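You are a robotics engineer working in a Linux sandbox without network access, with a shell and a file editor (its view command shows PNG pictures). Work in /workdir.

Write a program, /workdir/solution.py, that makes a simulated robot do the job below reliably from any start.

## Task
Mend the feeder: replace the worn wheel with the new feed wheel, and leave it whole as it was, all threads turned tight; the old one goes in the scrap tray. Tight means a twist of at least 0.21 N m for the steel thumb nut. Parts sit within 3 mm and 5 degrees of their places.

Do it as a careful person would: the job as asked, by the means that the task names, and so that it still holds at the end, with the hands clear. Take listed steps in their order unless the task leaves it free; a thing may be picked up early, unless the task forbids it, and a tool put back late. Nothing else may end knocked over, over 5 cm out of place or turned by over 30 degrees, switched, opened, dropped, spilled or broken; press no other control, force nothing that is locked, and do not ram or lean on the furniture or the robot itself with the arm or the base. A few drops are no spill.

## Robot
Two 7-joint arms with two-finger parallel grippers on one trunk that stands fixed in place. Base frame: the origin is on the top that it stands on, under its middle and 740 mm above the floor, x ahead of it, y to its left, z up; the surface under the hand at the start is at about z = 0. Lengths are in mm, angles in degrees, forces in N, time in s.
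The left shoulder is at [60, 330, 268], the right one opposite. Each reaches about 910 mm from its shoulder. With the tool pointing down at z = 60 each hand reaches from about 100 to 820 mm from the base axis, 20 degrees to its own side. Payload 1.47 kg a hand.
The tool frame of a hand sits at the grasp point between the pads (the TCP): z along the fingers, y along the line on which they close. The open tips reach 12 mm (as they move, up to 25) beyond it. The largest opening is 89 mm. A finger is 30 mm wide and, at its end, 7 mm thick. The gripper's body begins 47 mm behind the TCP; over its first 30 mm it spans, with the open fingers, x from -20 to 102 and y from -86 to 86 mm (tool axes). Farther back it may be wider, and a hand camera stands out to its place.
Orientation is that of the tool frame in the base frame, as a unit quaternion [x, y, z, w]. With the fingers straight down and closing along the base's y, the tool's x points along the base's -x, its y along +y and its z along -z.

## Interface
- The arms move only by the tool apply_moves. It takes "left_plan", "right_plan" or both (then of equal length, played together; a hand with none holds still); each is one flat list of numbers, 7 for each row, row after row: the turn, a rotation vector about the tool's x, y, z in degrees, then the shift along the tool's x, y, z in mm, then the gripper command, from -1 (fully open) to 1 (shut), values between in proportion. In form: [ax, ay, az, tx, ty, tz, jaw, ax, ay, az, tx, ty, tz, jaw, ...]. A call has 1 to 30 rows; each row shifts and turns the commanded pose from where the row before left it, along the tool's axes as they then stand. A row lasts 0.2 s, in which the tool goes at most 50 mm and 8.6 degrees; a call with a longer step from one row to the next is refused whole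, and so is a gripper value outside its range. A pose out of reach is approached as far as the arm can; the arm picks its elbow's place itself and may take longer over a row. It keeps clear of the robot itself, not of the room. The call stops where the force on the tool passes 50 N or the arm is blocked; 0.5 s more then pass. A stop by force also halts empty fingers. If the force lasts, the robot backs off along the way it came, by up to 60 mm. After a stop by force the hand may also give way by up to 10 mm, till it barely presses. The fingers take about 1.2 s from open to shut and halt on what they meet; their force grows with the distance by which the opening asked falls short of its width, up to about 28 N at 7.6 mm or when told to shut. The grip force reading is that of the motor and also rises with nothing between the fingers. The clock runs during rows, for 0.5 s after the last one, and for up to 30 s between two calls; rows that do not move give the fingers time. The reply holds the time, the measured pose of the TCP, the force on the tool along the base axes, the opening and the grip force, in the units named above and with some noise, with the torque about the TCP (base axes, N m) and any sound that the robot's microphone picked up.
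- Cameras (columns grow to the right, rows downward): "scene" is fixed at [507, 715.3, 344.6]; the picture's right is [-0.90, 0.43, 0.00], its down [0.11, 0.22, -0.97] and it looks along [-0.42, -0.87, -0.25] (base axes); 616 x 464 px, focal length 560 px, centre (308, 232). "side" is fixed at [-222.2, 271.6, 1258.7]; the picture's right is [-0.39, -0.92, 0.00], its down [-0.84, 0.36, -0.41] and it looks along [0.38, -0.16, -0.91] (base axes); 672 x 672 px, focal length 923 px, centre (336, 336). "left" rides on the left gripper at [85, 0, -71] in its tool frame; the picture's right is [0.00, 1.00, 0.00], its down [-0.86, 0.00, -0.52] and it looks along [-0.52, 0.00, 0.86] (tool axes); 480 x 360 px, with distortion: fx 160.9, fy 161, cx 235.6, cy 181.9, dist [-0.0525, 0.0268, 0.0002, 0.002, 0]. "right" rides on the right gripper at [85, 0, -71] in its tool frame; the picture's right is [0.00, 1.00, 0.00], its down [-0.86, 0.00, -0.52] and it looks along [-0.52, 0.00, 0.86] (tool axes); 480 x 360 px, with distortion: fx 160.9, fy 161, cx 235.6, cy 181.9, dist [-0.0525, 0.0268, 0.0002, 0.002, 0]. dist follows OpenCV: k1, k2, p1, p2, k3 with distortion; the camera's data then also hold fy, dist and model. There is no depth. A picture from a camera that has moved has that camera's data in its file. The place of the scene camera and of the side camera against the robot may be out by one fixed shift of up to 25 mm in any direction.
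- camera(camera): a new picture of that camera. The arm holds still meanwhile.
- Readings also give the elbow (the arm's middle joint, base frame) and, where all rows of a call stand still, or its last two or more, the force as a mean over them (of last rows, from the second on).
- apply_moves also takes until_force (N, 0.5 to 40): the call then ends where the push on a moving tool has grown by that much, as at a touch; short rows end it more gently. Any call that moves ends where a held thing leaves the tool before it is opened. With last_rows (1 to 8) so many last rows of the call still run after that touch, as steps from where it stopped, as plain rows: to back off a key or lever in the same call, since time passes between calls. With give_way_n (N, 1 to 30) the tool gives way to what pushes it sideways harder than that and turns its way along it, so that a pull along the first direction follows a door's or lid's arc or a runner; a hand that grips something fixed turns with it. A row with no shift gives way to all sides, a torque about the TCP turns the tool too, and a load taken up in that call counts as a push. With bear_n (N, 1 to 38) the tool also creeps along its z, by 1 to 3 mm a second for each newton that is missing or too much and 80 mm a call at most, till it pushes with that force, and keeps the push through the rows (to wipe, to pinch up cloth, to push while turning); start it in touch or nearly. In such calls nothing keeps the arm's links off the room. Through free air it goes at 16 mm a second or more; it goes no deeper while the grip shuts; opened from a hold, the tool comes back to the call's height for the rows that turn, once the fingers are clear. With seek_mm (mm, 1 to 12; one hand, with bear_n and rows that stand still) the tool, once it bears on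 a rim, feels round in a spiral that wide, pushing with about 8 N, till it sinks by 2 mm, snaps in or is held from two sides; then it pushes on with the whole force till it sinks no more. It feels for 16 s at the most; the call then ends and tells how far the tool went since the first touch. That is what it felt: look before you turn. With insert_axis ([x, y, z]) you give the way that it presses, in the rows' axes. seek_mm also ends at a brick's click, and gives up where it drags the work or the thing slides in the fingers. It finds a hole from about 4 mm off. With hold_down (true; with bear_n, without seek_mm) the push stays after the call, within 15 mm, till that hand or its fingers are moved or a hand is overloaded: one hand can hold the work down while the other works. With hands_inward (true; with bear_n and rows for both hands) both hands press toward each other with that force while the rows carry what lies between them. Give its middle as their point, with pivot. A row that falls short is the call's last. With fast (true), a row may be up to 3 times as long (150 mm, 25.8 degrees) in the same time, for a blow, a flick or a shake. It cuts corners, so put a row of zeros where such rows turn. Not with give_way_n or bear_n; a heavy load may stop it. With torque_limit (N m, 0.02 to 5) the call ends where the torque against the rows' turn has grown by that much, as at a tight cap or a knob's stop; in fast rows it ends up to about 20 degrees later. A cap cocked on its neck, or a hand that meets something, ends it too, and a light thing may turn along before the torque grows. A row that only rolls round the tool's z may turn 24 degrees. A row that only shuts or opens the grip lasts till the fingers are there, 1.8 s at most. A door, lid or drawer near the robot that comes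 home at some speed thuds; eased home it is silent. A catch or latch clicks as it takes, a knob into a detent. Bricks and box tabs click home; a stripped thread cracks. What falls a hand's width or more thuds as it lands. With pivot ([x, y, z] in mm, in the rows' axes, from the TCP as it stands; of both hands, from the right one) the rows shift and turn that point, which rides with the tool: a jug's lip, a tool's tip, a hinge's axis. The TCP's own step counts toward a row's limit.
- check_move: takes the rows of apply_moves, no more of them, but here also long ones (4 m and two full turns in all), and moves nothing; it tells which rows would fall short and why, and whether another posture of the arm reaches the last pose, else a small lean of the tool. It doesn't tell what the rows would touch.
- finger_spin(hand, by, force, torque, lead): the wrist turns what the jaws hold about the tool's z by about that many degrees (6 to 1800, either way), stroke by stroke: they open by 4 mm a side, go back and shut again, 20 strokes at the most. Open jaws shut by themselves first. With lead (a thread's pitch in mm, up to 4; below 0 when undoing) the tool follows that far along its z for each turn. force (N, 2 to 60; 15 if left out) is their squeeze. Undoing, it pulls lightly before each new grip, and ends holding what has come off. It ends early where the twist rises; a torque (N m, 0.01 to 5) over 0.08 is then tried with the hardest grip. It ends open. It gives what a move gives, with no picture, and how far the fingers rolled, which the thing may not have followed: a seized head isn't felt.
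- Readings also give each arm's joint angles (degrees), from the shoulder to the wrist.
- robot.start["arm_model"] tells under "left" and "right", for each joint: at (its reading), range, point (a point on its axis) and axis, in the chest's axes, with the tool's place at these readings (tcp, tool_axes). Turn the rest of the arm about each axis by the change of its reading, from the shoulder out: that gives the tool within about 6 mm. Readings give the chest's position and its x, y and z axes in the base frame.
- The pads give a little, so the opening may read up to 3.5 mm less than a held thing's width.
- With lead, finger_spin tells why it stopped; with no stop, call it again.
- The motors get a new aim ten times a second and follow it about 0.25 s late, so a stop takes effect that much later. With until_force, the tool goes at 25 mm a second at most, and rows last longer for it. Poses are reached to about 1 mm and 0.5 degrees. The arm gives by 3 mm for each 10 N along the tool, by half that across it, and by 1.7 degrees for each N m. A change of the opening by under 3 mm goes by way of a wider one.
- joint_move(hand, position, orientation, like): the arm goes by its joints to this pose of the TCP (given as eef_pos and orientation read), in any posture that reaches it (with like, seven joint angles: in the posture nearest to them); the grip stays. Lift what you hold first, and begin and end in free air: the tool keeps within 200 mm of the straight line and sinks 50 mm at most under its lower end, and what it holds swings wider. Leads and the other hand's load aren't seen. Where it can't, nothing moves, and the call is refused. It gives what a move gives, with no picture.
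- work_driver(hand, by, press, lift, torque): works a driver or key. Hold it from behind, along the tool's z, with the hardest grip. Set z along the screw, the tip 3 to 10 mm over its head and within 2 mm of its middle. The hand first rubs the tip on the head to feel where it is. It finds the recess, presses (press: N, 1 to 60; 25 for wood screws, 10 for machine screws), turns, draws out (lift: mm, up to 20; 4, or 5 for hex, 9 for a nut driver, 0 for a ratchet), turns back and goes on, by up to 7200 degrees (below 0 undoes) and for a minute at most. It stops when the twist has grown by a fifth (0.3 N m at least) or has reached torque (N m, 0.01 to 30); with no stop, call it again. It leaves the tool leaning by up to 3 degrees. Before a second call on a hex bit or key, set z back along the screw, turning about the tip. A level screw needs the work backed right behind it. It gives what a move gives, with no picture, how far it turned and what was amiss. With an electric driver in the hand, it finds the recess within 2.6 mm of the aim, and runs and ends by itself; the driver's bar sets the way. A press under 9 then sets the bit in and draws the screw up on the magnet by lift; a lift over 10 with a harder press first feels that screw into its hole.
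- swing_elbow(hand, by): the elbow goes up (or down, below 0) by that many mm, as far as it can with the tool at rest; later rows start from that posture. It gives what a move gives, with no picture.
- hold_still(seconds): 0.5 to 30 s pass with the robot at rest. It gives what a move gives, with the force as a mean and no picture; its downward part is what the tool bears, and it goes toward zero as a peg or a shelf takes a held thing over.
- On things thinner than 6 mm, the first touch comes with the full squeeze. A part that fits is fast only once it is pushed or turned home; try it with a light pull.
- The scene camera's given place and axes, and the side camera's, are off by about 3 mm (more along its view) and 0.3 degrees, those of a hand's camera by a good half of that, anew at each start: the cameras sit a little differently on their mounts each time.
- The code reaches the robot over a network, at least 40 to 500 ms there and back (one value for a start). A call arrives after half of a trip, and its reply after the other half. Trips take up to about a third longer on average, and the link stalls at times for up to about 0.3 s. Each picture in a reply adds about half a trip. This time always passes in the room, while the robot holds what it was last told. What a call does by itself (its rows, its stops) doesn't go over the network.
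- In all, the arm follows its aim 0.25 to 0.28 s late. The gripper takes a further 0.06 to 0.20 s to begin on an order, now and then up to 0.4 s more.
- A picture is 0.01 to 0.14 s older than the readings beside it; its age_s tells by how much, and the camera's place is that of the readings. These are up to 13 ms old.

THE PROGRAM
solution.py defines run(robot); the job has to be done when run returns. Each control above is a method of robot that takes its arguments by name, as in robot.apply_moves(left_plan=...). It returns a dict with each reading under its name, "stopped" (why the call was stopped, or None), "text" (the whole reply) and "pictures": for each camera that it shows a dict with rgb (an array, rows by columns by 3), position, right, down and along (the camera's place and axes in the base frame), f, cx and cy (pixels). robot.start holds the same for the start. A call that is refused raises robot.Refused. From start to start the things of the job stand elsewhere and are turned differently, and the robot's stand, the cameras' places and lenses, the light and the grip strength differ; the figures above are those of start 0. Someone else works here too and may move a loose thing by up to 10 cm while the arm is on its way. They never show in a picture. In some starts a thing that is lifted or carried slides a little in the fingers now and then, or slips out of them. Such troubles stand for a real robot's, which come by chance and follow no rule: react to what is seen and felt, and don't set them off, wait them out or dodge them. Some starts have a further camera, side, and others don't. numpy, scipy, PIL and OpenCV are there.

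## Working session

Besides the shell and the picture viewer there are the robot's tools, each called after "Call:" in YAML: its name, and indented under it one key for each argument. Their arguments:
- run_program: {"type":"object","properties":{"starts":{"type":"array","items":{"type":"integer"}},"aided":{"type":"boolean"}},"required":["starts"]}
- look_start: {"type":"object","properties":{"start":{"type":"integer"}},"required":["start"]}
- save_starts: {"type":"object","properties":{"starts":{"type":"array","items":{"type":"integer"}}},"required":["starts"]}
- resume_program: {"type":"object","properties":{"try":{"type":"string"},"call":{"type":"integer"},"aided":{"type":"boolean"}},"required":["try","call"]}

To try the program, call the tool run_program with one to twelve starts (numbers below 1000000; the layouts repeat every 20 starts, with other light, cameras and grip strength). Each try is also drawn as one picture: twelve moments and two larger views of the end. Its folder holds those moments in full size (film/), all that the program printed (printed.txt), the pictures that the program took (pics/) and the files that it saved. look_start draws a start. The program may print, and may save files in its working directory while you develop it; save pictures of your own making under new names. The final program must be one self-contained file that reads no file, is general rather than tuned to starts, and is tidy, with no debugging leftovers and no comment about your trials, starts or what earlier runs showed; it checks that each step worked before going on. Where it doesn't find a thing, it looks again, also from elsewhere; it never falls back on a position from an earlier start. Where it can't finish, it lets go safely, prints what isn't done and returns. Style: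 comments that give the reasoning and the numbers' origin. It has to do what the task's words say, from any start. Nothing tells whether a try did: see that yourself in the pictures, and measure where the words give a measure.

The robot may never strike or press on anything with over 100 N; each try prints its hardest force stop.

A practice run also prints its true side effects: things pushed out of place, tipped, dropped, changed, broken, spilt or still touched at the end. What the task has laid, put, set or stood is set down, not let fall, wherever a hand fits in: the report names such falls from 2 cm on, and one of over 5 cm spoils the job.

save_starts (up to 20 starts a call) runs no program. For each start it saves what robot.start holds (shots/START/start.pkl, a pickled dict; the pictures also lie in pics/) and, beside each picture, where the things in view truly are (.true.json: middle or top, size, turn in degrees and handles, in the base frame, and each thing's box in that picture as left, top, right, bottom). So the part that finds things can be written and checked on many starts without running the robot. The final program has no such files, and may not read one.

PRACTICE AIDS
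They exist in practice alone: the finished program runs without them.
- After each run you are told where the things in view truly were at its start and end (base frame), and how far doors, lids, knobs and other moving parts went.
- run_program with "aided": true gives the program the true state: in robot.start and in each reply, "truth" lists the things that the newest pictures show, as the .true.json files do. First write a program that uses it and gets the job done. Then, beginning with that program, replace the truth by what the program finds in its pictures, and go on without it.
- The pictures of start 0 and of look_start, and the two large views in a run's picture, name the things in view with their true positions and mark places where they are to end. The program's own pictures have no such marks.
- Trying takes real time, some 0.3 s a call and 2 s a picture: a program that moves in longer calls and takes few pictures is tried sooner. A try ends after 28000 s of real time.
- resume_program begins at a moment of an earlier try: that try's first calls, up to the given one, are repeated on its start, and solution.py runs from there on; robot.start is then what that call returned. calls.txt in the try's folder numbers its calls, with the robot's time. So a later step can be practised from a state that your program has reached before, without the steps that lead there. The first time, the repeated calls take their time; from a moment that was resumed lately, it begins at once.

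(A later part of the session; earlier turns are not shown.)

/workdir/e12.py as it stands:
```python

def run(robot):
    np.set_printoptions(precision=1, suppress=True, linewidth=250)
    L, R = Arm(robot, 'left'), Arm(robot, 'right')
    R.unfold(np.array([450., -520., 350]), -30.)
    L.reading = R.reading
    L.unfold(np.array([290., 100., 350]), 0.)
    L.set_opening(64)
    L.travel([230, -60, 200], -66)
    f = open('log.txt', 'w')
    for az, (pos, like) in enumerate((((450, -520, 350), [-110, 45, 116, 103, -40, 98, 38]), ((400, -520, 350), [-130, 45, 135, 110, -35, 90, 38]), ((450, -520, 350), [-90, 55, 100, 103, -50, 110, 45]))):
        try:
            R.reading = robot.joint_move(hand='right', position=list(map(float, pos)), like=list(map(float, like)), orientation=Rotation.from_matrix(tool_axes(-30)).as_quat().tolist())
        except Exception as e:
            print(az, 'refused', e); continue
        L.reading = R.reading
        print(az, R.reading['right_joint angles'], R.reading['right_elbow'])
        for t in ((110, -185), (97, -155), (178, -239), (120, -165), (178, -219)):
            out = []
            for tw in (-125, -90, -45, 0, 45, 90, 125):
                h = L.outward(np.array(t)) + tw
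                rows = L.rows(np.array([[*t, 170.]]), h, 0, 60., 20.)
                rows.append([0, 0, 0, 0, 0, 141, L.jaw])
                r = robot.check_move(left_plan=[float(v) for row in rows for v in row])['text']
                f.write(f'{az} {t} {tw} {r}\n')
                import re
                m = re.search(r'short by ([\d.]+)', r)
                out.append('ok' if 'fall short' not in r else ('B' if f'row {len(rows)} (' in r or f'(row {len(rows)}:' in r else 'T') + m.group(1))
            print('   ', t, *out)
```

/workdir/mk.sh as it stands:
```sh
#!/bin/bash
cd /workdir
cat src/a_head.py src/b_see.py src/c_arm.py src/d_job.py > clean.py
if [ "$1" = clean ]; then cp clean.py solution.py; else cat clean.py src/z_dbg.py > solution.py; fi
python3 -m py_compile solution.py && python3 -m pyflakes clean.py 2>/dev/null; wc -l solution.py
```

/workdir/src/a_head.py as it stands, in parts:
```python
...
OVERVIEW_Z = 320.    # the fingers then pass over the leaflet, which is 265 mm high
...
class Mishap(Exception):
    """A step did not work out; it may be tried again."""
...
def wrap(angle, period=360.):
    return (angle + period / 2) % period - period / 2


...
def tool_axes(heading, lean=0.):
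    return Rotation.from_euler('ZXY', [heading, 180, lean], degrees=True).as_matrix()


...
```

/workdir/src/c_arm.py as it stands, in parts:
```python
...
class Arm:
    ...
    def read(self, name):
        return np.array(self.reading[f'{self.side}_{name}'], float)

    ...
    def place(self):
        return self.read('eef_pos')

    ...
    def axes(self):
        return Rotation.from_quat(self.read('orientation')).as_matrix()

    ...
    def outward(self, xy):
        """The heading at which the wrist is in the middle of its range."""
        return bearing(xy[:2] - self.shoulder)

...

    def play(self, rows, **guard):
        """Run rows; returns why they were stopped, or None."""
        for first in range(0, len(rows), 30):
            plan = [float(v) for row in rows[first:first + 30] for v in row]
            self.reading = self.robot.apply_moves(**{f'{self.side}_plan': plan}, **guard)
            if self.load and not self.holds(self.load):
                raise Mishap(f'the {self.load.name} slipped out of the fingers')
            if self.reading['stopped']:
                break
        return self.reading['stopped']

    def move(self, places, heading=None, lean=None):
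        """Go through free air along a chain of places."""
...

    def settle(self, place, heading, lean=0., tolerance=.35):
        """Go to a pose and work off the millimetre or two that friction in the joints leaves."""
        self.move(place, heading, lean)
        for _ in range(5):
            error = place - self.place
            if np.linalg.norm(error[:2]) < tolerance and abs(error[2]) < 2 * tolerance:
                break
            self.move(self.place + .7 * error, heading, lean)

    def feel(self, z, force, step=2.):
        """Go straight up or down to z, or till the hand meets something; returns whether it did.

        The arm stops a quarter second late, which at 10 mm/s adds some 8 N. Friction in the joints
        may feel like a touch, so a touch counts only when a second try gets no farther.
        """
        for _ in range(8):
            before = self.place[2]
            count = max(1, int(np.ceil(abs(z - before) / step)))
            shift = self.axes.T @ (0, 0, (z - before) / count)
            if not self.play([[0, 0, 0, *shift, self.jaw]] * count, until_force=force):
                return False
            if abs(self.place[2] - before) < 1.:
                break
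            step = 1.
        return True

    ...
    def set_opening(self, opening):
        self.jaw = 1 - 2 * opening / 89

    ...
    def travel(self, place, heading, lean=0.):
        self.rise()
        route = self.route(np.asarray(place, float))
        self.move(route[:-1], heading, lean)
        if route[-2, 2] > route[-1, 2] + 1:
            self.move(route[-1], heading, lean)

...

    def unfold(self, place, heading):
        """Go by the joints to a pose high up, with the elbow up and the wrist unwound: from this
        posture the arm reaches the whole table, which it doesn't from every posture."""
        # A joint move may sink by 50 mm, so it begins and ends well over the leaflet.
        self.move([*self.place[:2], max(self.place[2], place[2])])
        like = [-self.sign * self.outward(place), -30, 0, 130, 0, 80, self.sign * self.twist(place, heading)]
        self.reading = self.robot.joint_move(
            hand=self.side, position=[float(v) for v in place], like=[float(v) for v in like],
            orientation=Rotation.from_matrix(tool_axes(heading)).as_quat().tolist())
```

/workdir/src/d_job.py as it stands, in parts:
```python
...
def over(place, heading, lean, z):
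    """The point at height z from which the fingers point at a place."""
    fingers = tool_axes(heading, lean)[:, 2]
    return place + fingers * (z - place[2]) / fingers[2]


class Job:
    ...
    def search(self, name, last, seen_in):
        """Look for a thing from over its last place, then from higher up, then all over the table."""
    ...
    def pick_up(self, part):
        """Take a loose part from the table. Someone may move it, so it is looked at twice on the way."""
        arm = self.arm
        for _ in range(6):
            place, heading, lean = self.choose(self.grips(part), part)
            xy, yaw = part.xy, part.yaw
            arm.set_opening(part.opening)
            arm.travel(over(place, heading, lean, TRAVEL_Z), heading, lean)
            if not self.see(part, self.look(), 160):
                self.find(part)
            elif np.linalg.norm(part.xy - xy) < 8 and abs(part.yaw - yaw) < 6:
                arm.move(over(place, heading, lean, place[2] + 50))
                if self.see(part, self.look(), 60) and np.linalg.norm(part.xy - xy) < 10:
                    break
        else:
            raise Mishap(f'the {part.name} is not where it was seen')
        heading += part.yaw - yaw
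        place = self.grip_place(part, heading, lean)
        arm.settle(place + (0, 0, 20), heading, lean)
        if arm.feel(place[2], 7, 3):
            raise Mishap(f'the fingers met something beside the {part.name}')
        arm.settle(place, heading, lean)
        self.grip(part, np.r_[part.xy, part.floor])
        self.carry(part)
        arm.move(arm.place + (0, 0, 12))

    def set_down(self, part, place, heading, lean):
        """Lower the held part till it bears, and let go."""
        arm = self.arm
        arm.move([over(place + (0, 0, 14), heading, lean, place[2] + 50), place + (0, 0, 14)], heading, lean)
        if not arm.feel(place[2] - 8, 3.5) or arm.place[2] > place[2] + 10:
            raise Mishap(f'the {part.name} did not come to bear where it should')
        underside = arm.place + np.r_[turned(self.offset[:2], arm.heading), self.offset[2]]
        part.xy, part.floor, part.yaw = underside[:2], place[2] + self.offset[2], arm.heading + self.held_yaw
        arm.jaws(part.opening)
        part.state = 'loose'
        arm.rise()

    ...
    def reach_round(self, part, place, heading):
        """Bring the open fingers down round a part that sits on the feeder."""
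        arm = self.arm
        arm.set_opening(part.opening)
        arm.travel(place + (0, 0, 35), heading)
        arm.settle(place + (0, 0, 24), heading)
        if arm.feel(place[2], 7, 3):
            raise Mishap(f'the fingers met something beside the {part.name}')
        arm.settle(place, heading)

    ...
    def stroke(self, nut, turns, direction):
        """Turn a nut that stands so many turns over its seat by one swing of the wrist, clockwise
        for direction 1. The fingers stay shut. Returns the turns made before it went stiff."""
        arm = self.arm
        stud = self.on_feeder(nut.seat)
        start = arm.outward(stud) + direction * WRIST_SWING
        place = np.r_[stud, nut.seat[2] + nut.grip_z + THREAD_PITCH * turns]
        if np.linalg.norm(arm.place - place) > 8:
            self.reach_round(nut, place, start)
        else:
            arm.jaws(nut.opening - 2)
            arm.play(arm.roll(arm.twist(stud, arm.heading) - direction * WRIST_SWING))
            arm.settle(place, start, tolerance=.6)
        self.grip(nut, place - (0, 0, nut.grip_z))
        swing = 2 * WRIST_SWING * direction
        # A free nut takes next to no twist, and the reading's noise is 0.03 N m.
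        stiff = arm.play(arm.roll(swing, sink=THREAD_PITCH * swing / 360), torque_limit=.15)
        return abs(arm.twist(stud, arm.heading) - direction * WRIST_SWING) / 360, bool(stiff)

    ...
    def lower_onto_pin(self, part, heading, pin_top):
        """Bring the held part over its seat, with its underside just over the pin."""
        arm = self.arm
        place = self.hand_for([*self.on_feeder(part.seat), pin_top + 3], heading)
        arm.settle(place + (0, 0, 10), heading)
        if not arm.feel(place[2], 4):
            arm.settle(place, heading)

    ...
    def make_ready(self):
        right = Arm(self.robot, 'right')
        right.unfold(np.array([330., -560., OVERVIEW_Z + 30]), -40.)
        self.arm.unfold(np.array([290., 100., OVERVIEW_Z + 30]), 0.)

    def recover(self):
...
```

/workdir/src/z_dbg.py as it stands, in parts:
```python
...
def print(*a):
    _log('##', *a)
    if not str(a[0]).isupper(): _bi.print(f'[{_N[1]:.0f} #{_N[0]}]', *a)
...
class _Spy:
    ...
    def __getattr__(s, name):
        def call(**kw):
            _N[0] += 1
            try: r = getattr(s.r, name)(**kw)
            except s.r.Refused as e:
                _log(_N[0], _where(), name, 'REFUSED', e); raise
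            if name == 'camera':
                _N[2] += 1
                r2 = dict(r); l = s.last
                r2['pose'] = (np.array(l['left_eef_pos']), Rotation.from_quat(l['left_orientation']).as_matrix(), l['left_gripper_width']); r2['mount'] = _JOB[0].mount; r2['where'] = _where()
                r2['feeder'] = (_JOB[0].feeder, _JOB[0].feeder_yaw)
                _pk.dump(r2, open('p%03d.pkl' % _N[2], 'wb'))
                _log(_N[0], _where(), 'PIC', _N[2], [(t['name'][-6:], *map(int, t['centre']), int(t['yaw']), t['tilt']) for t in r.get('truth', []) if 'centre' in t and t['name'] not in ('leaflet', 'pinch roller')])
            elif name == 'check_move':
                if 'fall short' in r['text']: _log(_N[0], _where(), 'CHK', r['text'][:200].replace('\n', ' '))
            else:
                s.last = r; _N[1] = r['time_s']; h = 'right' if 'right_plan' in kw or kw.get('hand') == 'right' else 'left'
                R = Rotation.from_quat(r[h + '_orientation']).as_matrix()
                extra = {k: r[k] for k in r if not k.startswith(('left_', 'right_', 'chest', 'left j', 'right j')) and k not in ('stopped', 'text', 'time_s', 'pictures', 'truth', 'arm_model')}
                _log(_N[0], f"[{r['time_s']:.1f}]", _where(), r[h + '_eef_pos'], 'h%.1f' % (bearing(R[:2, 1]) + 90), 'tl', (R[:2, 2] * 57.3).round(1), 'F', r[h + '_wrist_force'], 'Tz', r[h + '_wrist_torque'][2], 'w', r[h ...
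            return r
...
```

```bash
cd /workdir; python3 - <<'EOF'
s=open('src/c_arm.py').read()
a=s.index("    def unfold(")
s=s[:a]+'''    def unfold(self, place, heading, posture):
        """Go by the joints to a pose high up, in the posture nearest to these joint angles."""
        # A joint move swings the camera round by 130 mm and may sink by 50. The wall behind the
        # table may be as near as x = 580, so the hand is first drawn in and up.
        away = self.place[:2] - self.shoulder
        self.play(self.straight([*(self.shoulder + away * min(1, 320 / np.linalg.norm(away))), place[2]], 40))
        self.reading = self.robot.joint_move(
            hand=self.side, position=list(place), like=list(posture),
            orientation=Rotation.from_matrix(tool_axes(heading)).as_quat().tolist())
        if np.linalg.norm(self.place - place) > 10:
            raise Mishap(f'the {self.side} arm did not get to {place}')


'''
s=s.replace('''    def play(self, rows, **guard):''','''    def straight(self, place, step):
        """Rows that shift the tool to a place without turning it."""
        way = place - self.place
        count = max(1, int(np.ceil(np.linalg.norm(way) / step)))
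        return [[0, 0, 0, *(self.axes.T @ way / count), self.jaw]] * count

    def play(self, rows, **guard):''')
s=s.replace('''            before = self.place[2]
            count = max(1, int(np.ceil(abs(z - before) / step)))
            shift = self.axes.T @ (0, 0, (z - before) / count)
            if not self.play([[0, 0, 0, *shift, self.jaw]] * count, until_force=force):
                return False
''','''            before = self.place[2]
            if not self.play(self.straight([*self.place[:2], z], step), until_force=force):
                return False
''')
open('src/c_arm.py','w').write(s)
open('e12.py','w').write('''
def run(robot):
    import re
    L, R = Arm(robot, 'left'), Arm(robot, 'right')
    R.unfold((350, -480, 350), -70, (60, -63, -45, 120, -42, 108, 89))
    print(R.reading['right_joint angles'], R.reading['right_elbow'], R.reading['time_s'])
    L.unfold((290, 100, 350), 0, (45, -30, 0, 130, 0, 80, 45))
    print(L.reading['left_joint angles'], L.reading['time_s'])
    if abs(robot.start['right_eef_pos'][0] - 549.7) > 1: return
    L.set_opening(64)
    L.travel([230, -60, 200], -66)
    for t in ((110, -185), (97, -155), (178, -239), (178, -300), (60, -170), (280, -300), (400, -200), (120, -60)):
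        out = []
        for tw in (-125, -90, -45, 0, 45, 90, 125):
            h = L.outward(np.array(t)) + tw
            rows = L.rows(np.array([[*t, 170.]]), h, 0, 60., 20.)
            rows.append([0, 0, 0, 0, 0, 141, L.jaw])
            r = robot.check_move(left_plan=[float(v) for row in rows for v in row])['text']
            m = re.search(r'short by ([\\d.]+)', r)
            out.append('ok' if 'fall short' not in r else ('B' if f'row {len(rows)} (' in r or f'(row {len(rows)}:' in r else 'T') + m.group(1))
        print('   ', t, *out)
''')
EOF
cat src/a_head.py src/c_arm.py e12.py > solution.py
```

```text
(no output)
```

Call:
run_program:
  starts: [33,3,4,15]

```text
start 33: the program ran to its end; ended at 26 s after 62 calls; force stops 0; side effects: none; picture: runs/017_start33/film.png
truly, at the start (base frame, mm): feeder cover middle [193.0, 130.0, 98.0], turned -90.0 degrees; feed wheel middle [58.0, 237.0, 9.0], turned -20.0 degrees; pinch roller middle [223.0, 130.0, 57.0], turned -90.0 degrees; steel thumb nut middle [162.0, 202.0, 97.0], turned -90.0 degrees; steel thumb nut middle [162.0, 58.0, 97.0], turned -90.0 degrees; worn wheel middle [170.0, 130.0, 57.0], turned -90.0 degrees; scrap tray top [110.0, -185.0, 4.0], turned -55.0 degrees; leaflet middle [425.0, 129.0, 133.0], turned -94.0 degrees
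truly, at the end (base frame, mm): feeder cover middle [193.0, 130.0, 98.0], turned -90.0 degrees; feed wheel middle [58.0, 237.0, 9.0], turned -20.0 degrees; pinch roller middle [223.0, 130.0, 57.0], turned -90.0 degrees; steel thumb nut middle [162.0, 202.0, 97.0], turned -90.0 degrees; steel thumb nut middle [162.0, 58.0, 97.0], turned -90.0 degrees; worn wheel middle [170.0, 130.0, 57.0], turned -90.0 degrees; scrap tray top [110.0, -185.0, 4.0], turned -55.0 degrees; scrap tray middle [110.0, -185.0, 14.0], turned -55.0 degrees; leaflet middle [425.0, 129.0, 133.0], turned -94.0 degrees
[55.3, -58.7, -45.4, 120.6, -38.8, 104.4, 85.8] [-41.4, -543.9, 450.4] 7.0
[42.5, -29.7, 1.8, 124.6, 1.0, 84.9, 43.9] 12.5
    (110, -185) ok ok T29.0 T13.0 ok ok ok
    (97, -155) ok ok T9.0 ok ok ok ok
    (178, -239) ok T27.0 T34.0 ok B15.0 ok ok
    (178, -300) T5.0 T11.0 T46.0 T32.0 B79.0 T24.0 T24.0
    (60, -170) ok ok T45.0 T26.0 ok ok ok
    (280, -300) ok ok ok ok ok ok ok
    (400, -200) ok ok ok ok ok ok ok
    (120, -60) ok ok ok ok ok ok ok

start 3: the program ran to its end; ended at 12 s after 4 calls; force stops 0; side effects: none; picture: runs/017_start3/film.png
truly, at the start (base frame, mm): feeder cover middle [143.0, 130.0, 98.0], turned -90.0 degrees; feed wheel middle [136.0, -68.0, 9.0], turned 161.0 degrees; pinch roller middle [173.0, 130.0, 57.0], turned -90.0 degrees; steel thumb nut middle [112.0, 202.0, 97.0], turned -90.0 degrees; steel thumb nut middle [112.0, 58.0, 97.0], turned -90.0 degrees; worn wheel middle [120.0, 130.0, 57.0], turned -90.0 degrees; scrap tray top [178.0, -239.0, 4.0], turned -87.0 degrees; scrap tray middle [178.0, -239.0, 14.0], turned -87.0 degrees
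truly, at the end (base frame, mm): feeder cover middle [143.0, 130.0, 98.0], turned -90.0 degrees; feed wheel middle [136.0, -68.0, 9.0], turned 161.0 degrees; pinch roller middle [173.0, 130.0, 57.0], turned -90.0 degrees; steel thumb nut middle [112.0, 202.0, 97.0], turned -90.0 degrees; steel thumb nut middle [112.0, 58.0, 97.0], turned -90.0 degrees; worn wheel middle [120.0, 130.0, 57.0], turned -90.0 degrees; scrap tray top [178.0, -239.0, 4.0], turned -87.0 degrees; leaflet middle [432.0, 118.0, 133.0], turned -95.0 degrees
[55.2, -58.6, -45.3, 120.5, -38.9, 104.4, 86.2] [-40.8, -540.9, 451.2] 6.8
[42.9, -29.3, 1.6, 124.2, 0.8, 85.3, 44.1] 11.5

start 4: the program ran to its end; ended at 13 s after 4 calls; force stops 0; side effects: none; picture: runs/017_start4/film.png
truly, at the start (base frame, mm): feeder cover middle [293.0, 130.0, 98.0], turned -90.0 degrees; feed wheel middle [134.0, 77.0, 9.0], turned 125.0 degrees; pinch roller middle [323.0, 130.0, 57.0], turned -90.0 degrees; brass collar middle [270.0, 130.0, 75.0], turned -90.0 degrees; steel thumb nut middle [262.0, 202.0, 97.0], turned -90.0 degrees; steel thumb nut middle [262.0, 58.0, 97.0], turned -90.0 degrees; worn wheel middle [270.0, 130.0, 57.0], turned -90.0 degrees; scrap tray top [271.0, -101.0, 4.0], turned -82.0 degrees; leaflet middle [525.0, 117.0, 133.0], turned -107.0 degrees; scrap tray middle [271.0, -101.0, 14.0], turned -82.0 degrees
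truly, at the end (base frame, mm): feeder cover middle [293.0, 130.0, 98.0], turned -90.0 degrees; feed wheel middle [134.0, 77.0, 9.0], turned 125.0 degrees; pinch roller middle [323.0, 130.0, 57.0], turned -90.0 degrees; brass collar middle [270.0, 130.0, 75.0], turned -90.0 degrees; steel thumb nut middle [262.0, 202.0, 97.0], turned -90.0 degrees; steel thumb nut middle [262.0, 58.0, 97.0], turned -90.0 degrees; worn wheel middle [270.0, 130.0, 57.0], turned -90.0 degrees; scrap tray top [271.0, -101.0, 4.0], turned -82.0 degrees; leaflet middle [525.0, 117.0, 133.0], turned -107.0 degrees; scrap tray middle [271.0, -101.0, 14.0], turned -82.0 degrees
[55.4, -58.6, -45.4, 120.5, -39.0, 104.7, 86.1] [-41.3, -542.4, 448.7] 7.9
[41.8, -29.4, 2.4, 124.3, 1.1, 85.2, 44.0] 13.3

start 15: the program ran to its end; ended at 12 s after 4 calls; force stops 0; side effects: none; picture: runs/017_start15/film.png
truly, at the start (base frame, mm): feeder cover middle [293.0, 130.0, 98.0], turned -90.0 degrees; feed wheel middle [324.0, -79.0, 9.0], turned -161.0 degrees; pinch roller middle [323.0, 130.0, 57.0], turned -90.0 degrees; steel thumb nut middle [262.0, 202.0, 97.0], turned -90.0 degrees; steel thumb nut middle [262.0, 58.0, 97.0], turned -90.0 degrees; worn wheel middle [270.0, 130.0, 57.0], turned -90.0 degrees; scrap tray top [189.0, -177.0, 4.0], turned 35.0 degrees; leaflet middle [519.0, 61.0, 133.0], turned -105.0 degrees; scrap tray middle [189.0, -177.0, 14.0], turned 35.0 degrees
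truly, at the end (base frame, mm): feeder cover middle [293.0, 130.0, 98.0], turned -90.0 degrees; feed wheel middle [324.0, -79.0, 9.0], turned -161.0 degrees; pinch roller middle [323.0, 130.0, 57.0], turned -90.0 degrees; steel thumb nut middle [262.0, 202.0, 97.0], turned -90.0 degrees; steel thumb nut middle [262.0, 58.0, 97.0], turned -90.0 degrees; worn wheel middle [270.0, 130.0, 57.0], turned -90.0 degrees; scrap tray top [189.0, -177.0, 4.0], turned 35.0 degrees; leaflet middle [519.0, 61.0, 133.0], turned -105.0 degrees
[55.5, -58.5, -45.5, 120.4, -39.0, 104.7, 85.9] [-39.6, -542.8, 452.3] 7.0
[43.0, -29.6, 1.7, 124.5, 0.6, 85.1, 44.3] 11.6
```

```bash
cd /workdir; python3 - <<'EOF'
s=open('src/c_arm.py').read()
s=s.replace('''    def settle(self, place, heading, lean=0., tolerance=.35):
        """Go to a pose and work off the millimetre or two that friction in the joints leaves."""
        self.move(place, heading, lean)
        for _ in range(5):
            error = place - self.place
            if np.linalg.norm(error[:2]) < tolerance and abs(error[2]) < 2 * tolerance:
                break
            self.move(self.place + .7 * error, heading, lean)
''','''    def settle(self, place, heading, lean=0.):
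        """Go to a pose, and work off what friction in the joints leaves beyond their 0.7 mm of play."""
        for _ in range(4):
            error = place - self.place
            if np.linalg.norm(error[:2]) < .7 and abs(error[2]) < 1 and abs(wrap(heading - self.heading)) < 1:
                break
            self.move(place, heading, lean)
''')
open('src/c_arm.py','w').write(s)
s=open('src/d_job.py').read()
s=s.replace('''        right = Arm(self.robot, 'right')
        right.unfold(np.array([330., -560., OVERVIEW_Z + 30]), -40.)
        self.arm.unfold(np.array([290., 100., OVERVIEW_Z + 30]), 0.)
''','''        # The tray may stand right beside the right arm's column. With that arm's elbow swung out
        # and its shoulder turned to the back, the left hand can still come down there.
        Arm(self.robot, 'right').unfold((350, -480, 350), -70, (60, -63, -45, 120, -42, 108, 89))
        # With the elbow up and the wrist unwound, the left arm reaches the whole table.
        self.arm.unfold((290, 100, 350), 0, (45, -30, 0, 130, 0, 80, 45))
''')
s=s.replace("arm.settle(place, start, tolerance=.6)","arm.settle(place, start)")
s=s.replace('''        good = (room > part.radius + (20 if part is self.cover else 45)) & (reach > 210) & (reach < 500) \\
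            & (np.linalg.norm(self.cells, axis=-1) > 220) & (self.cells[..., 0] < self.feeder[0] + 110) \\
            & (self.cells[..., 0] > 60)
        for xy, keep_off in ((self.tray, 130), (self.wheel.xy, 90 * (self.wheel.state == 'loose'))):''',
'''        good = (room > part.radius + (10 if part is self.cover else 32)) & (reach > 210) & (reach < 560) \\
            & (np.linalg.norm(self.cells, axis=-1) > 200) & (self.cells[..., 0] < self.feeder[0] + 130) \\
            & (self.cells[..., 0] > 60)
        for xy, keep_off in ((self.tray, 110), (self.wheel.xy, 75 * (self.wheel.state == 'loose'))):''')
s=s.replace("[:12]","[:20]")
s=s.replace('''        arm.move([over(place + (0, 0, 14), heading, lean, place[2] + 50), place + (0, 0, 14)], heading, lean)
        if not arm.feel(place[2] - 8, 3.5) or arm.place[2] > place[2] + 10:
''','''        # Something may have been put there meanwhile, so the last 32 mm, more than the tray's
        # height, are felt for.
        arm.move([over(place + (0, 0, 32), heading, lean, place[2] + 60), place + (0, 0, 32)], heading, lean)
        if not arm.feel(place[2] - 8, 3.5, 2.5) or arm.place[2] > place[2] + 10:
            self.bare &= np.linalg.norm(self.cells - place[:2], axis=-1) > part.radius
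''')
s=s.replace('''        arm.settle(place + (0, 0, 20), heading, lean)
        if arm.feel(place[2], 7, 3):''','''        arm.move(place + (0, 0, 20), heading, lean)
        if arm.feel(place[2], 7, 3):''')
s=s.replace('''        arm.travel(place + (0, 0, 35), heading)
        arm.settle(place + (0, 0, 24), heading)
''','''        arm.travel(place + (0, 0, 24), heading)
        arm.settle(place + (0, 0, 24), heading)
''')
s=s.replace("        arm.settle(place + (0, 0, 10), heading)\n","        arm.move(place + (0, 0, 10), heading)\n")
open('src/d_job.py','w').write(s)
s=open('src/z_dbg.py').read()
s=s.replace("r['text'][:200]","r['text'][26:110]")
open('src/z_dbg.py','w').write(s)
EOF
./mk.sh
```

```text
1180 solution.py
```

Call:
run_program:
  starts: [41,42,43,44,46,48,53,54]
  aided: true

```text
start 41: the program ran to its end; ended at 576 s after 377 calls; force stops 0; side effects: none; picture: runs/018_start41/film.png
truly, at the start (base frame, mm): feeder cover middle [293.0, 180.0, 98.0], turned -90.0 degrees; feed wheel middle [161.0, 31.0, 9.0], turned -168.0 degrees; pinch roller middle [323.0, 180.0, 57.0], turned -90.0 degrees; steel thumb nut middle [262.0, 252.0, 97.0], turned -90.0 degrees; steel thumb nut middle [262.0, 108.0, 97.0], turned -90.0 degrees; worn wheel middle [270.0, 180.0, 57.0], turned -90.0 degrees; scrap tray top [401.0, -95.0, 4.0], turned -76.0 degrees; scrap tray middle [401.0, -95.0, 14.0], turned -76.0 degrees; leaflet middle [539.0, 251.0, 133.0], turned -81.0 degrees
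truly, at the end (base frame, mm): feeder cover middle [293.0, 180.0, 97.0], turned -90.0 degrees; feed wheel middle [270.0, 180.0, 57.0], turned -30.0 degrees; pinch roller middle [323.0, 180.0, 57.0], turned -90.0 degrees; steel thumb nut middle [414.0, 55.0, 8.0], turned -106.0 degrees; steel thumb nut middle [262.0, 108.0, 97.0], turned -52.0 degrees; worn wheel middle [402.0, -95.0, 13.0], turned -104.0 degrees; scrap tray top [402.0, -95.0, 4.0], turned -76.0 degrees; scrap tray middle [402.0, -95.0, 14.0], turned -76.0 degrees; leaflet middle [539.0, 251.0, 133.0], turned -81.0 degrees
[140 #77] Trouble: the thumb nut slipped out of the fingers.
[539 #348] Trouble: the fingers did not close on the thumb nut.
[547 #354] Trouble: the fingers did not close on the thumb nut.
[555 #360] Trouble: the fingers did not close on the thumb nut.
[564 #367] Trouble: the fingers did not close on the thumb nut.
[574 #376] Trouble: the fingers did not close on the thumb nut.
[575 #377] Not done: screw on the first thumb nut; screw on the second thumb nut.

start 42: the program ran to its end; ended at 749 s after 439 calls; force stops 0; side effects: none; picture: runs/018_start42/film.png
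truly, at the start (base frame, mm): feeder cover middle [193.0, 130.0, 98.0], turned -90.0 degrees; feed wheel middle [151.0, -26.0, 9.0], turned 170.0 degrees; pinch roller middle [223.0, 130.0, 57.0], turned -90.0 degrees; steel thumb nut middle [162.0, 202.0, 97.0], turned -90.0 degrees; steel thumb nut middle [162.0, 58.0, 97.0], turned -90.0 degrees; worn wheel middle [170.0, 130.0, 57.0], turned -90.0 degrees; scrap tray top [97.0, -155.0, 4.0], turned 8.0 degrees; leaflet middle [456.0, 86.0, 133.0], turned -74.0 degrees
truly, at the end (base frame, mm): feeder cover middle [192.0, 129.0, 97.0], turned -90.0 degrees; feed wheel middle [170.0, 130.0, 57.0], turned -91.0 degrees; pinch roller middle [223.0, 130.0, 57.0], turned -90.0 degrees; steel thumb nut middle [162.0, 202.0, 97.0], turned 64.0 degrees; steel thumb nut middle [162.0, 58.0, 97.0], turned 15.0 degrees; worn wheel middle [97.0, -155.0, 13.0], turned -171.0 degrees; scrap tray top [97.0, -155.0, 4.0], turned 8.0 degrees; leaflet middle [456.0, 86.0, 133.0], turned -74.0 degrees; scrap tray middle [97.0, -155.0, 14.0], turned 8.0 degrees
[748 #439] The feeder is mended.

start 43: the program ran to its end; ended at 923 s after 522 calls; force stops 0; side effects: none; picture: runs/018_start43/film.png
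truly, at the start (base frame, mm): feeder cover middle [143.0, 130.0, 98.0], turned -90.0 degrees; feed wheel middle [136.0, -68.0, 9.0], turned 161.0 degrees; pinch roller middle [173.0, 130.0, 57.0], turned -90.0 degrees; steel thumb nut middle [112.0, 202.0, 97.0], turned -90.0 degrees; steel thumb nut middle [112.0, 58.0, 97.0], turned -90.0 degrees; scrap tray top [178.0, -239.0, 4.0], turned -87.0 degrees; leaflet middle [432.0, 118.0, 133.0], turned -95.0 degrees; scrap tray middle [178.0, -239.0, 14.0], turned -87.0 degrees
truly, at the end (base frame, mm): feeder cover middle [143.0, 129.0, 97.0], turned -90.0 degrees; feed wheel middle [120.0, 130.0, 57.0], turned -89.0 degrees; pinch roller middle [173.0, 130.0, 57.0], turned -90.0 degrees; steel thumb nut middle [112.0, 202.0, 97.0], turned -43.0 degrees; steel thumb nut middle [112.0, 58.0, 97.0], turned 121.0 degrees; worn wheel middle [179.0, -239.0, 13.0], turned -87.0 degrees; scrap tray top [178.0, -239.0, 4.0], turned -87.0 degrees; leaflet middle [432.0, 118.0, 133.0], turned -95.0 degrees
[734 #410] Trouble: the thumb nut does not catch on its thread.
[922 #522] The feeder is mended.

start 44: the program ran to its end; ended at 723 s after 487 calls; force stops 1, the hardest at 50 N; side effects: none; picture: runs/018_start44/film.png
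truly, at the start (base frame, mm): feeder cover middle [293.0, 130.0, 98.0], turned -90.0 degrees; feed wheel middle [134.0, 77.0, 9.0], turned 125.0 degrees; brass collar middle [270.0, 130.0, 75.0], turned -90.0 degrees; steel thumb nut middle [262.0, 202.0, 97.0], turned -90.0 degrees; steel thumb nut middle [262.0, 58.0, 97.0], turned -90.0 degrees; worn wheel middle [270.0, 130.0, 57.0], turned -90.0 degrees; scrap tray top [271.0, -101.0, 4.0], turned -82.0 degrees; leaflet middle [525.0, 117.0, 133.0], turned -106.0 degrees; scrap tray middle [271.0, -101.0, 14.0], turned -82.0 degrees
truly, at the end (base frame, mm): feeder cover middle [292.0, 130.0, 98.0], turned -90.0 degrees; feed wheel middle [270.0, 130.0, 57.0], turned -150.0 degrees; brass collar middle [271.0, 130.0, 75.0], turned -90.0 degrees; steel thumb nut middle [262.0, 202.0, 97.0], turned -4.0 degrees; steel thumb nut middle [262.0, 58.0, 97.0], turned 37.0 degrees; worn wheel middle [275.0, -96.0, 13.0], turned -113.0 degrees; scrap tray top [271.0, -101.0, 4.0], turned -82.0 degrees; leaflet middle [525.0, 117.0, 133.0], turned -106.0 degrees; scrap tray middle [271.0, -101.0, 14.0], turned -82.0 degrees
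[723 #487] The feeder is mended.

start 46: the program ran to its end; ended at 599 s after 558 calls; force stops 0; side effects: none; picture: runs/018_start46/film.png
truly, at the start (base frame, mm): feeder cover middle [243.0, 180.0, 98.0], turned -90.0 degrees; feed wheel middle [77.0, 218.0, 9.0], turned -60.0 degrees; pinch roller middle [273.0, 180.0, 57.0], turned -90.0 degrees; steel thumb nut middle [212.0, 252.0, 97.0], turned -90.0 degrees; steel thumb nut middle [212.0, 108.0, 97.0], turned -90.0 degrees; worn wheel middle [220.0, 180.0, 57.0], turned -90.0 degrees; scrap tray top [180.0, -135.0, 4.0], turned -47.0 degrees; leaflet middle [524.0, 127.0, 133.0], turned -91.0 degrees; scrap tray middle [180.0, -135.0, 14.0], turned -47.0 degrees
truly, at the end (base frame, mm): feeder cover middle [324.0, 414.0, 14.0], turned 18.0 degrees; feed wheel middle [77.0, 218.0, 9.0], turned -60.0 degrees; pinch roller middle [273.0, 180.0, 57.0], turned -90.0 degrees; brass collar middle [296.0, -34.0, 9.0], turned -147.0 degrees; brass collar middle [273.0, 180.0, 75.0], turned -90.0 degrees; steel thumb nut middle [327.0, 25.0, 8.0], turned -28.0 degrees; steel thumb nut middle [249.0, 10.0, 8.0], turned 24.0 degrees; worn wheel middle [187.0, -131.0, 13.0], turned -76.0 degrees; scrap tray top [180.0, -135.0, 4.0], turned -47.0 degrees; scrap tray middle [180.0, -135.0, 14.0], turned -47.0 degrees; leaflet middle [524.0, 127.0, 133.0], turned -91.0 degrees
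[420 #264] Trouble: the feed wheel is not where it was seen.
[461 #335] Trouble: the feed wheel is not where it was seen.
[507 #408] Trouble: the feed wheel is not where it was seen.
[555 #486] Trouble: the feed wheel is not where it was seen.
[597 #557] Trouble: the feed wheel is not where it was seen.
[599 #558] Not done: put on the feed wheel; put on the collar; put on the cover; screw on the first thumb nut; screw on the second thumb nut.

start 48: the program ran to its end; ended at 789 s after 457 calls; force stops 0; side effects: none; picture: runs/018_start48/film.png
truly, at the start (base frame, mm): feeder cover middle [343.0, 80.0, 98.0], turned -90.0 degrees; feed wheel middle [183.0, 1.0, 9.0], turned -23.0 degrees; pinch roller middle [373.0, 80.0, 57.0], turned -90.0 degrees; steel thumb nut middle [312.0, 152.0, 97.0], turned -90.0 degrees; steel thumb nut middle [312.0, 8.0, 97.0], turned -90.0 degrees; worn wheel middle [320.0, 80.0, 57.0], turned -90.0 degrees; scrap tray top [177.0, -112.0, 4.0], turned 179.0 degrees; leaflet middle [595.0, 54.0, 133.0], turned -83.0 degrees; scrap tray middle [177.0, -112.0, 14.0], turned 179.0 degrees
truly, at the end (base frame, mm): feeder cover middle [343.0, 80.0, 98.0], turned -90.0 degrees; feed wheel middle [320.0, 80.0, 57.0], turned 31.0 degrees; pinch roller middle [373.0, 80.0, 57.0], turned -90.0 degrees; steel thumb nut middle [312.0, 152.0, 97.0], turned 106.0 degrees; steel thumb nut middle [312.0, 8.0, 97.0], turned -96.0 degrees; worn wheel middle [176.0, -114.0, 13.0], turned 179.0 degrees; scrap tray top [177.0, -112.0, 4.0], turned 179.0 degrees; leaflet middle [595.0, 54.0, 133.0], turned -83.0 degrees; scrap tray middle [177.0, -112.0, 14.0], turned 179.0 degrees
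[789 #457] The feeder is mended.

start 53: the program ran to its end; ended at 353 s after 222 calls; force stops 0; side effects: none; picture: runs/018_start53/film.png
truly, at the start (base frame, mm): feeder cover middle [193.0, 130.0, 98.0], turned -90.0 degrees; feed wheel middle [58.0, 237.0, 9.0], turned -20.0 degrees; pinch roller middle [223.0, 130.0, 57.0], turned -90.0 degrees; steel thumb nut middle [162.0, 202.0, 97.0], turned -90.0 degrees; steel thumb nut middle [162.0, 58.0, 97.0], turned -90.0 degrees; worn wheel middle [170.0, 130.0, 57.0], turned -90.0 degrees; scrap tray top [110.0, -185.0, 4.0], turned -55.0 degrees; leaflet middle [425.0, 129.0, 133.0], turned -94.0 degrees
truly, at the end (base frame, mm): feeder cover middle [253.0, 432.0, 14.0], turned 28.0 degrees; feed wheel middle [58.0, 237.0, 9.0], turned -20.0 degrees; pinch roller middle [223.0, 130.0, 57.0], turned -90.0 degrees; brass collar middle [281.0, -127.0, 9.0], turned -154.0 degrees; brass collar middle [223.0, 130.0, 75.0], turned -90.0 degrees; steel thumb nut middle [249.0, -78.0, 8.0], turned -32.0 degrees; steel thumb nut middle [206.0, -36.0, 8.0], turned 15.0 degrees; worn wheel middle [111.0, -187.0, 13.0], turned -79.0 degrees; scrap tray top [110.0, -186.0, 4.0], turned -54.0 degrees; scrap tray middle [110.0, -186.0, 14.0], turned -54.0 degrees; leaflet middle [425.0, 129.0, 133.0], turned -94.0 degrees
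[352 #222] Trouble: the hand has no way to get there with the feed wheel.
[352 #222] Trouble: the hand has no way to get there with the feed wheel.
[352 #222] Trouble: the hand has no way to get there with the feed wheel.
[352 #222] Trouble: the hand has no way to get there with the feed wheel.
[352 #222] Trouble: the hand has no way to get there with the feed wheel.
[352 #222] Not done: put on the feed wheel; put on the collar; put on the cover; screw on the first thumb nut; screw on the second thumb nut.

start 54: the program ran to its end; ended at 511 s after 301 calls; force stops 0; side effects: none; picture: runs/018_start54/film.png
truly, at the start (base frame, mm): feeder cover middle [293.0, 230.0, 98.0], turned -90.0 degrees; feed wheel middle [395.0, 3.0, 9.0], turned -62.0 degrees; pinch roller middle [323.0, 230.0, 57.0], turned -90.0 degrees; steel thumb nut middle [262.0, 302.0, 97.0], turned -90.0 degrees; steel thumb nut middle [262.0, 158.0, 97.0], turned -90.0 degrees; worn wheel middle [270.0, 230.0, 57.0], turned -90.0 degrees; scrap tray top [250.0, -53.0, 4.0], turned -97.0 degrees; leaflet middle [531.0, 273.0, 133.0], turned -88.0 degrees; scrap tray middle [250.0, -53.0, 14.0], turned -97.0 degrees
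truly, at the end (base frame, mm): feeder cover middle [218.0, 474.0, 14.0], turned 42.0 degrees; feed wheel middle [395.0, 3.0, 9.0], turned -62.0 degrees; pinch roller middle [323.0, 230.0, 57.0], turned -90.0 degrees; brass collar middle [280.0, 71.0, 9.0], turned -140.0 degrees; brass collar middle [323.0, 230.0, 75.0], turned -90.0 degrees; steel thumb nut middle [161.0, 145.0, 8.0], turned 155.0 degrees; steel thumb nut middle [204.0, 71.0, 8.0], turned -100.0 degrees; worn wheel middle [254.0, -53.0, 13.0], turned -97.0 degrees; scrap tray top [250.0, -53.0, 4.0], turned -97.0 degrees; scrap tray middle [250.0, -53.0, 14.0], turned -97.0 degrees
[360 #220] Trouble: the worn wheel is not seen in the tray.
[395 #239] Trouble: the worn wheel is nowhere to be seen.
[434 #259] Trouble: the worn wheel is nowhere to be seen.
[472 #278] Trouble: the worn wheel is nowhere to be seen.
[511 #301] Trouble: the worn wheel is nowhere to be seen.
[511 #301] Not done: lay the worn wheel in the tray; put on the feed wheel; put on the collar; put on the cover; screw on the first thumb nut; screw on the second thumb nut.
```

```bash
cd /workdir; cat > lg.sh <<'EOF'
#!/bin/bash
# lg.sh run from to
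awk -v a=$2 -v b=$3 '{ if ($1+0>0) n=$1+0; if (n>=a && n<=b) print }' runs/$1/log.txt | sed -E 's/the force on the tool changed.*/touch/; s/; the commanded pose.*//; s/^([0-9]+ (\[[0-9.]+\] )?)([a-z_]+>)*([a-z_]+>[a-z_]+>[a-z_]+)/\1\4/; s/\{.stopped in.*//' | cut -c1-${4:-200}
EOF
chmod +x lg.sh; ./lg.sh 018_start41 68 84 330; echo ...; ./lg.sh 018_start41 338 352 330; echo; grep -n "STOP" runs/018_start44/log.txt | grep -v "changed by as much" | cut -c1-260
```

```text
68 [123.3] take_off>unscrew>stroke [262.2, 108.0, 124.1] h72.8 tl [ 0.2 -0. ] F [0.0, -4.3, -0.5] Tz -0.04 w 27.6 g 28.4  
69 [124.4] take_off>unscrew>feel [262.2, 108.0, 124.1] h72.8 tl [0.1 0.1] F [0.6, -0.6, 0.5] Tz 0.03 w 27.6 g 27.7 STOP row 2 (left hand): touch
70 [125.6] unscrew>stroke>jaws [260.8, 109.0, 124.3] h72.8 tl [0.1 0.1] F [-0.4, -0.5, -0.2] Tz 0.0 w 35.8 g 0.0  
71 [128.4] take_off>unscrew>stroke [261.9, 107.7, 123.5] h191.9 tl [-0.1 -0.2] F [0.1, -0.6, 0.0] Tz -0.02 w 35.8 g 0.1  
72 [129.7] stroke>grip>jaws [261.8, 108.1, 123.4] h192.1 tl [-0.1 -0.1] F [-0.5, 1.8, 0.0] Tz -0.01 w 26.0 g 27.6  
73 [132.5] take_off>unscrew>stroke [261.7, 108.5, 125.7] h72.0 tl [ 0.2 -0. ] F [-0.3, 0.4, -1.7] Tz 0.01 w 26.0 g 28.6  
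74 [134.4] take_off>unscrew>feel [261.5, 108.3, 131.7] h72.0 tl [ 0.2 -0. ] F [0.1, -0.8, -1.2] Tz -0.04 w 26.0 g 27.8  
76 [136.2] travel>rise>move [262.3, 109.8, 170.6] h72.0 tl [ 0.2 -0. ] F [-0.4, 0.1, -1.0] Tz -0.02 w 26.0 g 27.9  
77 [140.2] park>travel>move [293.6, 13.2, 170.2] h-47.6 tl [-0.2  0.1] F [-0.3, -0.1, 0.1] Tz 0.02 w 0.0 g 22.8 STOP row 16 (left hand): the held thing left the tool
## Trouble: the thumb nut slipped out of the fingers.
78 [141.6] recover>jaws [293.5, 13.2, 170.1] h-47.8 tl [-0.2  0.1] F [0.1, 0.2, -1.4] Tz 0.03 w 30.2 g 0.1  
79 take_off>look PIC 6 [(' cover', 293, 180, 98, -90, 0), (' wheel', 161, 31, 9, -168, 0), ('mb nut', 262, 252, 97, -90, 0), ('mb nut', 273, 33, 8, 26, 180), (' wheel', 270, 180, 57, -90, 0), ('p tray', 401, -95, 14, -76, 0)]
80 [145.4] reach_round>travel>move [260.3, 252.4, 170.3] h219.0 tl [0.1 0. ] F [0.3, -0.3, 0.3] Tz -0.03 w 38.2 g 0.1  
81 [146.2] reach_round>travel>move [262.5, 252.2, 140.9] h219.0 tl [-0.4  0.2] F [0.2, -0.2, 0.0] Tz -0.04 w 38.2 g 0.1  
82 [147.1] reach_round>settle>move [262.1, 252.3, 143.3] h219.0 tl [ 0.4 -0.4] F [0.4, -0.8, -0.2] Tz 0.02 w 38.2 g 0.1  
83 [148.0] reach_round>settle>move [261.8, 252.5, 141.5] h219.0 tl [-0.2  0.2] F [0.6, 0.4, 0.4] Tz 0.0 w 38.2 g 0.1  
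84 [150.3] stroke>reach_round>feel [261.9, 252.0, 119.0] h219.0 tl [-0.1  0.2] F [0.5, -0.8, 0.0] Tz 0.03 w 38.2 g 0.1  
...
338 [521.6] screw_on>start_thread>feel [261.8, 107.1, 126.9] h72.4 tl [ 0.2 -0. ] F [0.2, -0.2, 0.1] Tz 0.03 w 27.2 g 28.4 STOP row 7 (left hand): touch
339 [522.8] screw_on>start_thread>feel [262.9, 106.5, 126.6] h72.4 tl [ 0.2 -0. ] F [0.0, 0.8, 0.4] Tz -0.03 w 27.2 g 27.6 STOP row 3 (left hand): touch
340 [526.3] screw_on>start_thread>seek [262.5, 109.5, 121.1] h72.6 tl [-0.3 -0.1] F [0.3, -1.0, 0.3] Tz -0.01 w 26.0 g 27.5 STOP row 3 (left hand): it sank and bears again, or is held from two sides
341 [529.3] screw_on>start_thread [260.9, 107.8, 121.1] h192.2 tl [-0.3 -0.3] F [-8.4, -3.5, 4.5] Tz -0.03 w 26.0 g 27.3  
342 [530.4] screw_on>start_thread>feel [261.0, 108.0, 121.3] h191.8 tl [-0.7 -0.2] F [-3.5, -3.7, 1.6] Tz 0.02 w 26.0 g 27.7 STOP row 2 (left hand): touch
343 [532.1] screw_on>stroke>jaws [260.9, 107.9, 121.1] h191.6 tl [-0.7 -0.2] F [0.5, 0.5, -0.9] Tz 0.0 w 36.3 g 0.0  
344 [534.9] screw_on>stroke [262.5, 109.5, 120.9] h73.5 tl [-0.3  0.2] F [0.8, 0.7, 0.1] Tz -0.03 w 36.3 g 0.0  
345 [535.8] stroke>settle>move [262.5, 108.3, 124.5] h71.9 tl [ 0.2 -0.4] F [0.2, 0.1, 0.0] Tz 0.01 w 36.3 g 0.1  
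346 [536.6] stroke>settle>move [261.5, 108.3, 123.2] h72.8 tl [-0.1  0.3] F [-0.6, 0.1, 0.2] Tz 0.02 w 36.3 g 0.0  
347 [538.1] stroke>grip>jaws [261.7, 107.9, 124.6] h72.8 tl [-0.1  0.3] F [-0.8, 0.0, 2.8] Tz 0.03 w 16.8 g 27.7  
348 [539.4] stroke>grip>jaws [261.7, 108.1, 123.5] h72.8 tl [-0.1  0.3] F [-0.8, -0.5, -0.6] Tz 0.01 w 37.5 g 0.0  
## Trouble: the fingers did not close on the thumb nut.
349 [540.4] recover>rise>move [261.8, 109.5, 170.1] h72.6 tl [0.  0.2] F [0.0, -0.4, 0.4] Tz 0.03 w 37.5 g 0.0  
350 [541.2] reach_round>travel>move [261.1, 107.6, 169.9] h72.0 tl [-0.1 -0.2] F [-1.2, -0.2, -0.2] Tz -0.01 w 37.5 g 0.0  
351 [542.1] reach_round>travel>move [262.0, 108.2, 147.6] h72.6 tl [-0.1  0.3] F [1.0, 0.3, -0.3] Tz -0.03 w 37.5 g 0.1  
352 [544.3] stroke>reach_round>feel [262.2, 108.2, 123.8] h72.8 tl [0.  0.3] F [0.0, 0.3, 0.0] Tz 0.02 w 37.5 g 0.0  

296:302 [454.8] screw_on>start_thread>seek [261.7, 56.8, 123.2] h67.2 tl [-0.2 -0.1] F [-0.9, -3.8, -1.7] Tz -0.02 w 27.6 g 21.2 STOP row 3 (left hand): it sank and bears again, or is held from two sides; the commanded pose is now the measured one {'the left t
345:351 [539.2] screw_on>stroke [260.7, 58.7, 116.6] h-23.8 tl [0.  0.1] F [-1.4, -1.1, -0.3] Tz -0.17 w 26.8 g 20.9 STOP row 6 (left hand): the torque grew by the amount asked; the commanded pose is now the measured one {'stopped in row 6 (left hand)': 'the t
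399:403 [591.6] screw_on>start_thread>feel [262.2, 201.7, 128.1] h87.7 tl [0.2 0.1] F [-0.7, -0.3, -0.1] Tz 0.02 w 26.0 g 21.0 STOP row 5 (left hand): the force on the tool passed its limit at 50 N (the readings are from after the stop); the commanded {'stops 
449:453 [692.7] screw_on>stroke [261.2, 203.7, 116.9] h-64.2 tl [0.2 0. ] F [-0.3, -1.3, 0.4] Tz -0.09 w 26.7 g 20.8 STOP row 8 (left hand): the torque grew by the amount asked; the commanded pose is now the measured one {'stops so far': '1, the hardest at 50 
```

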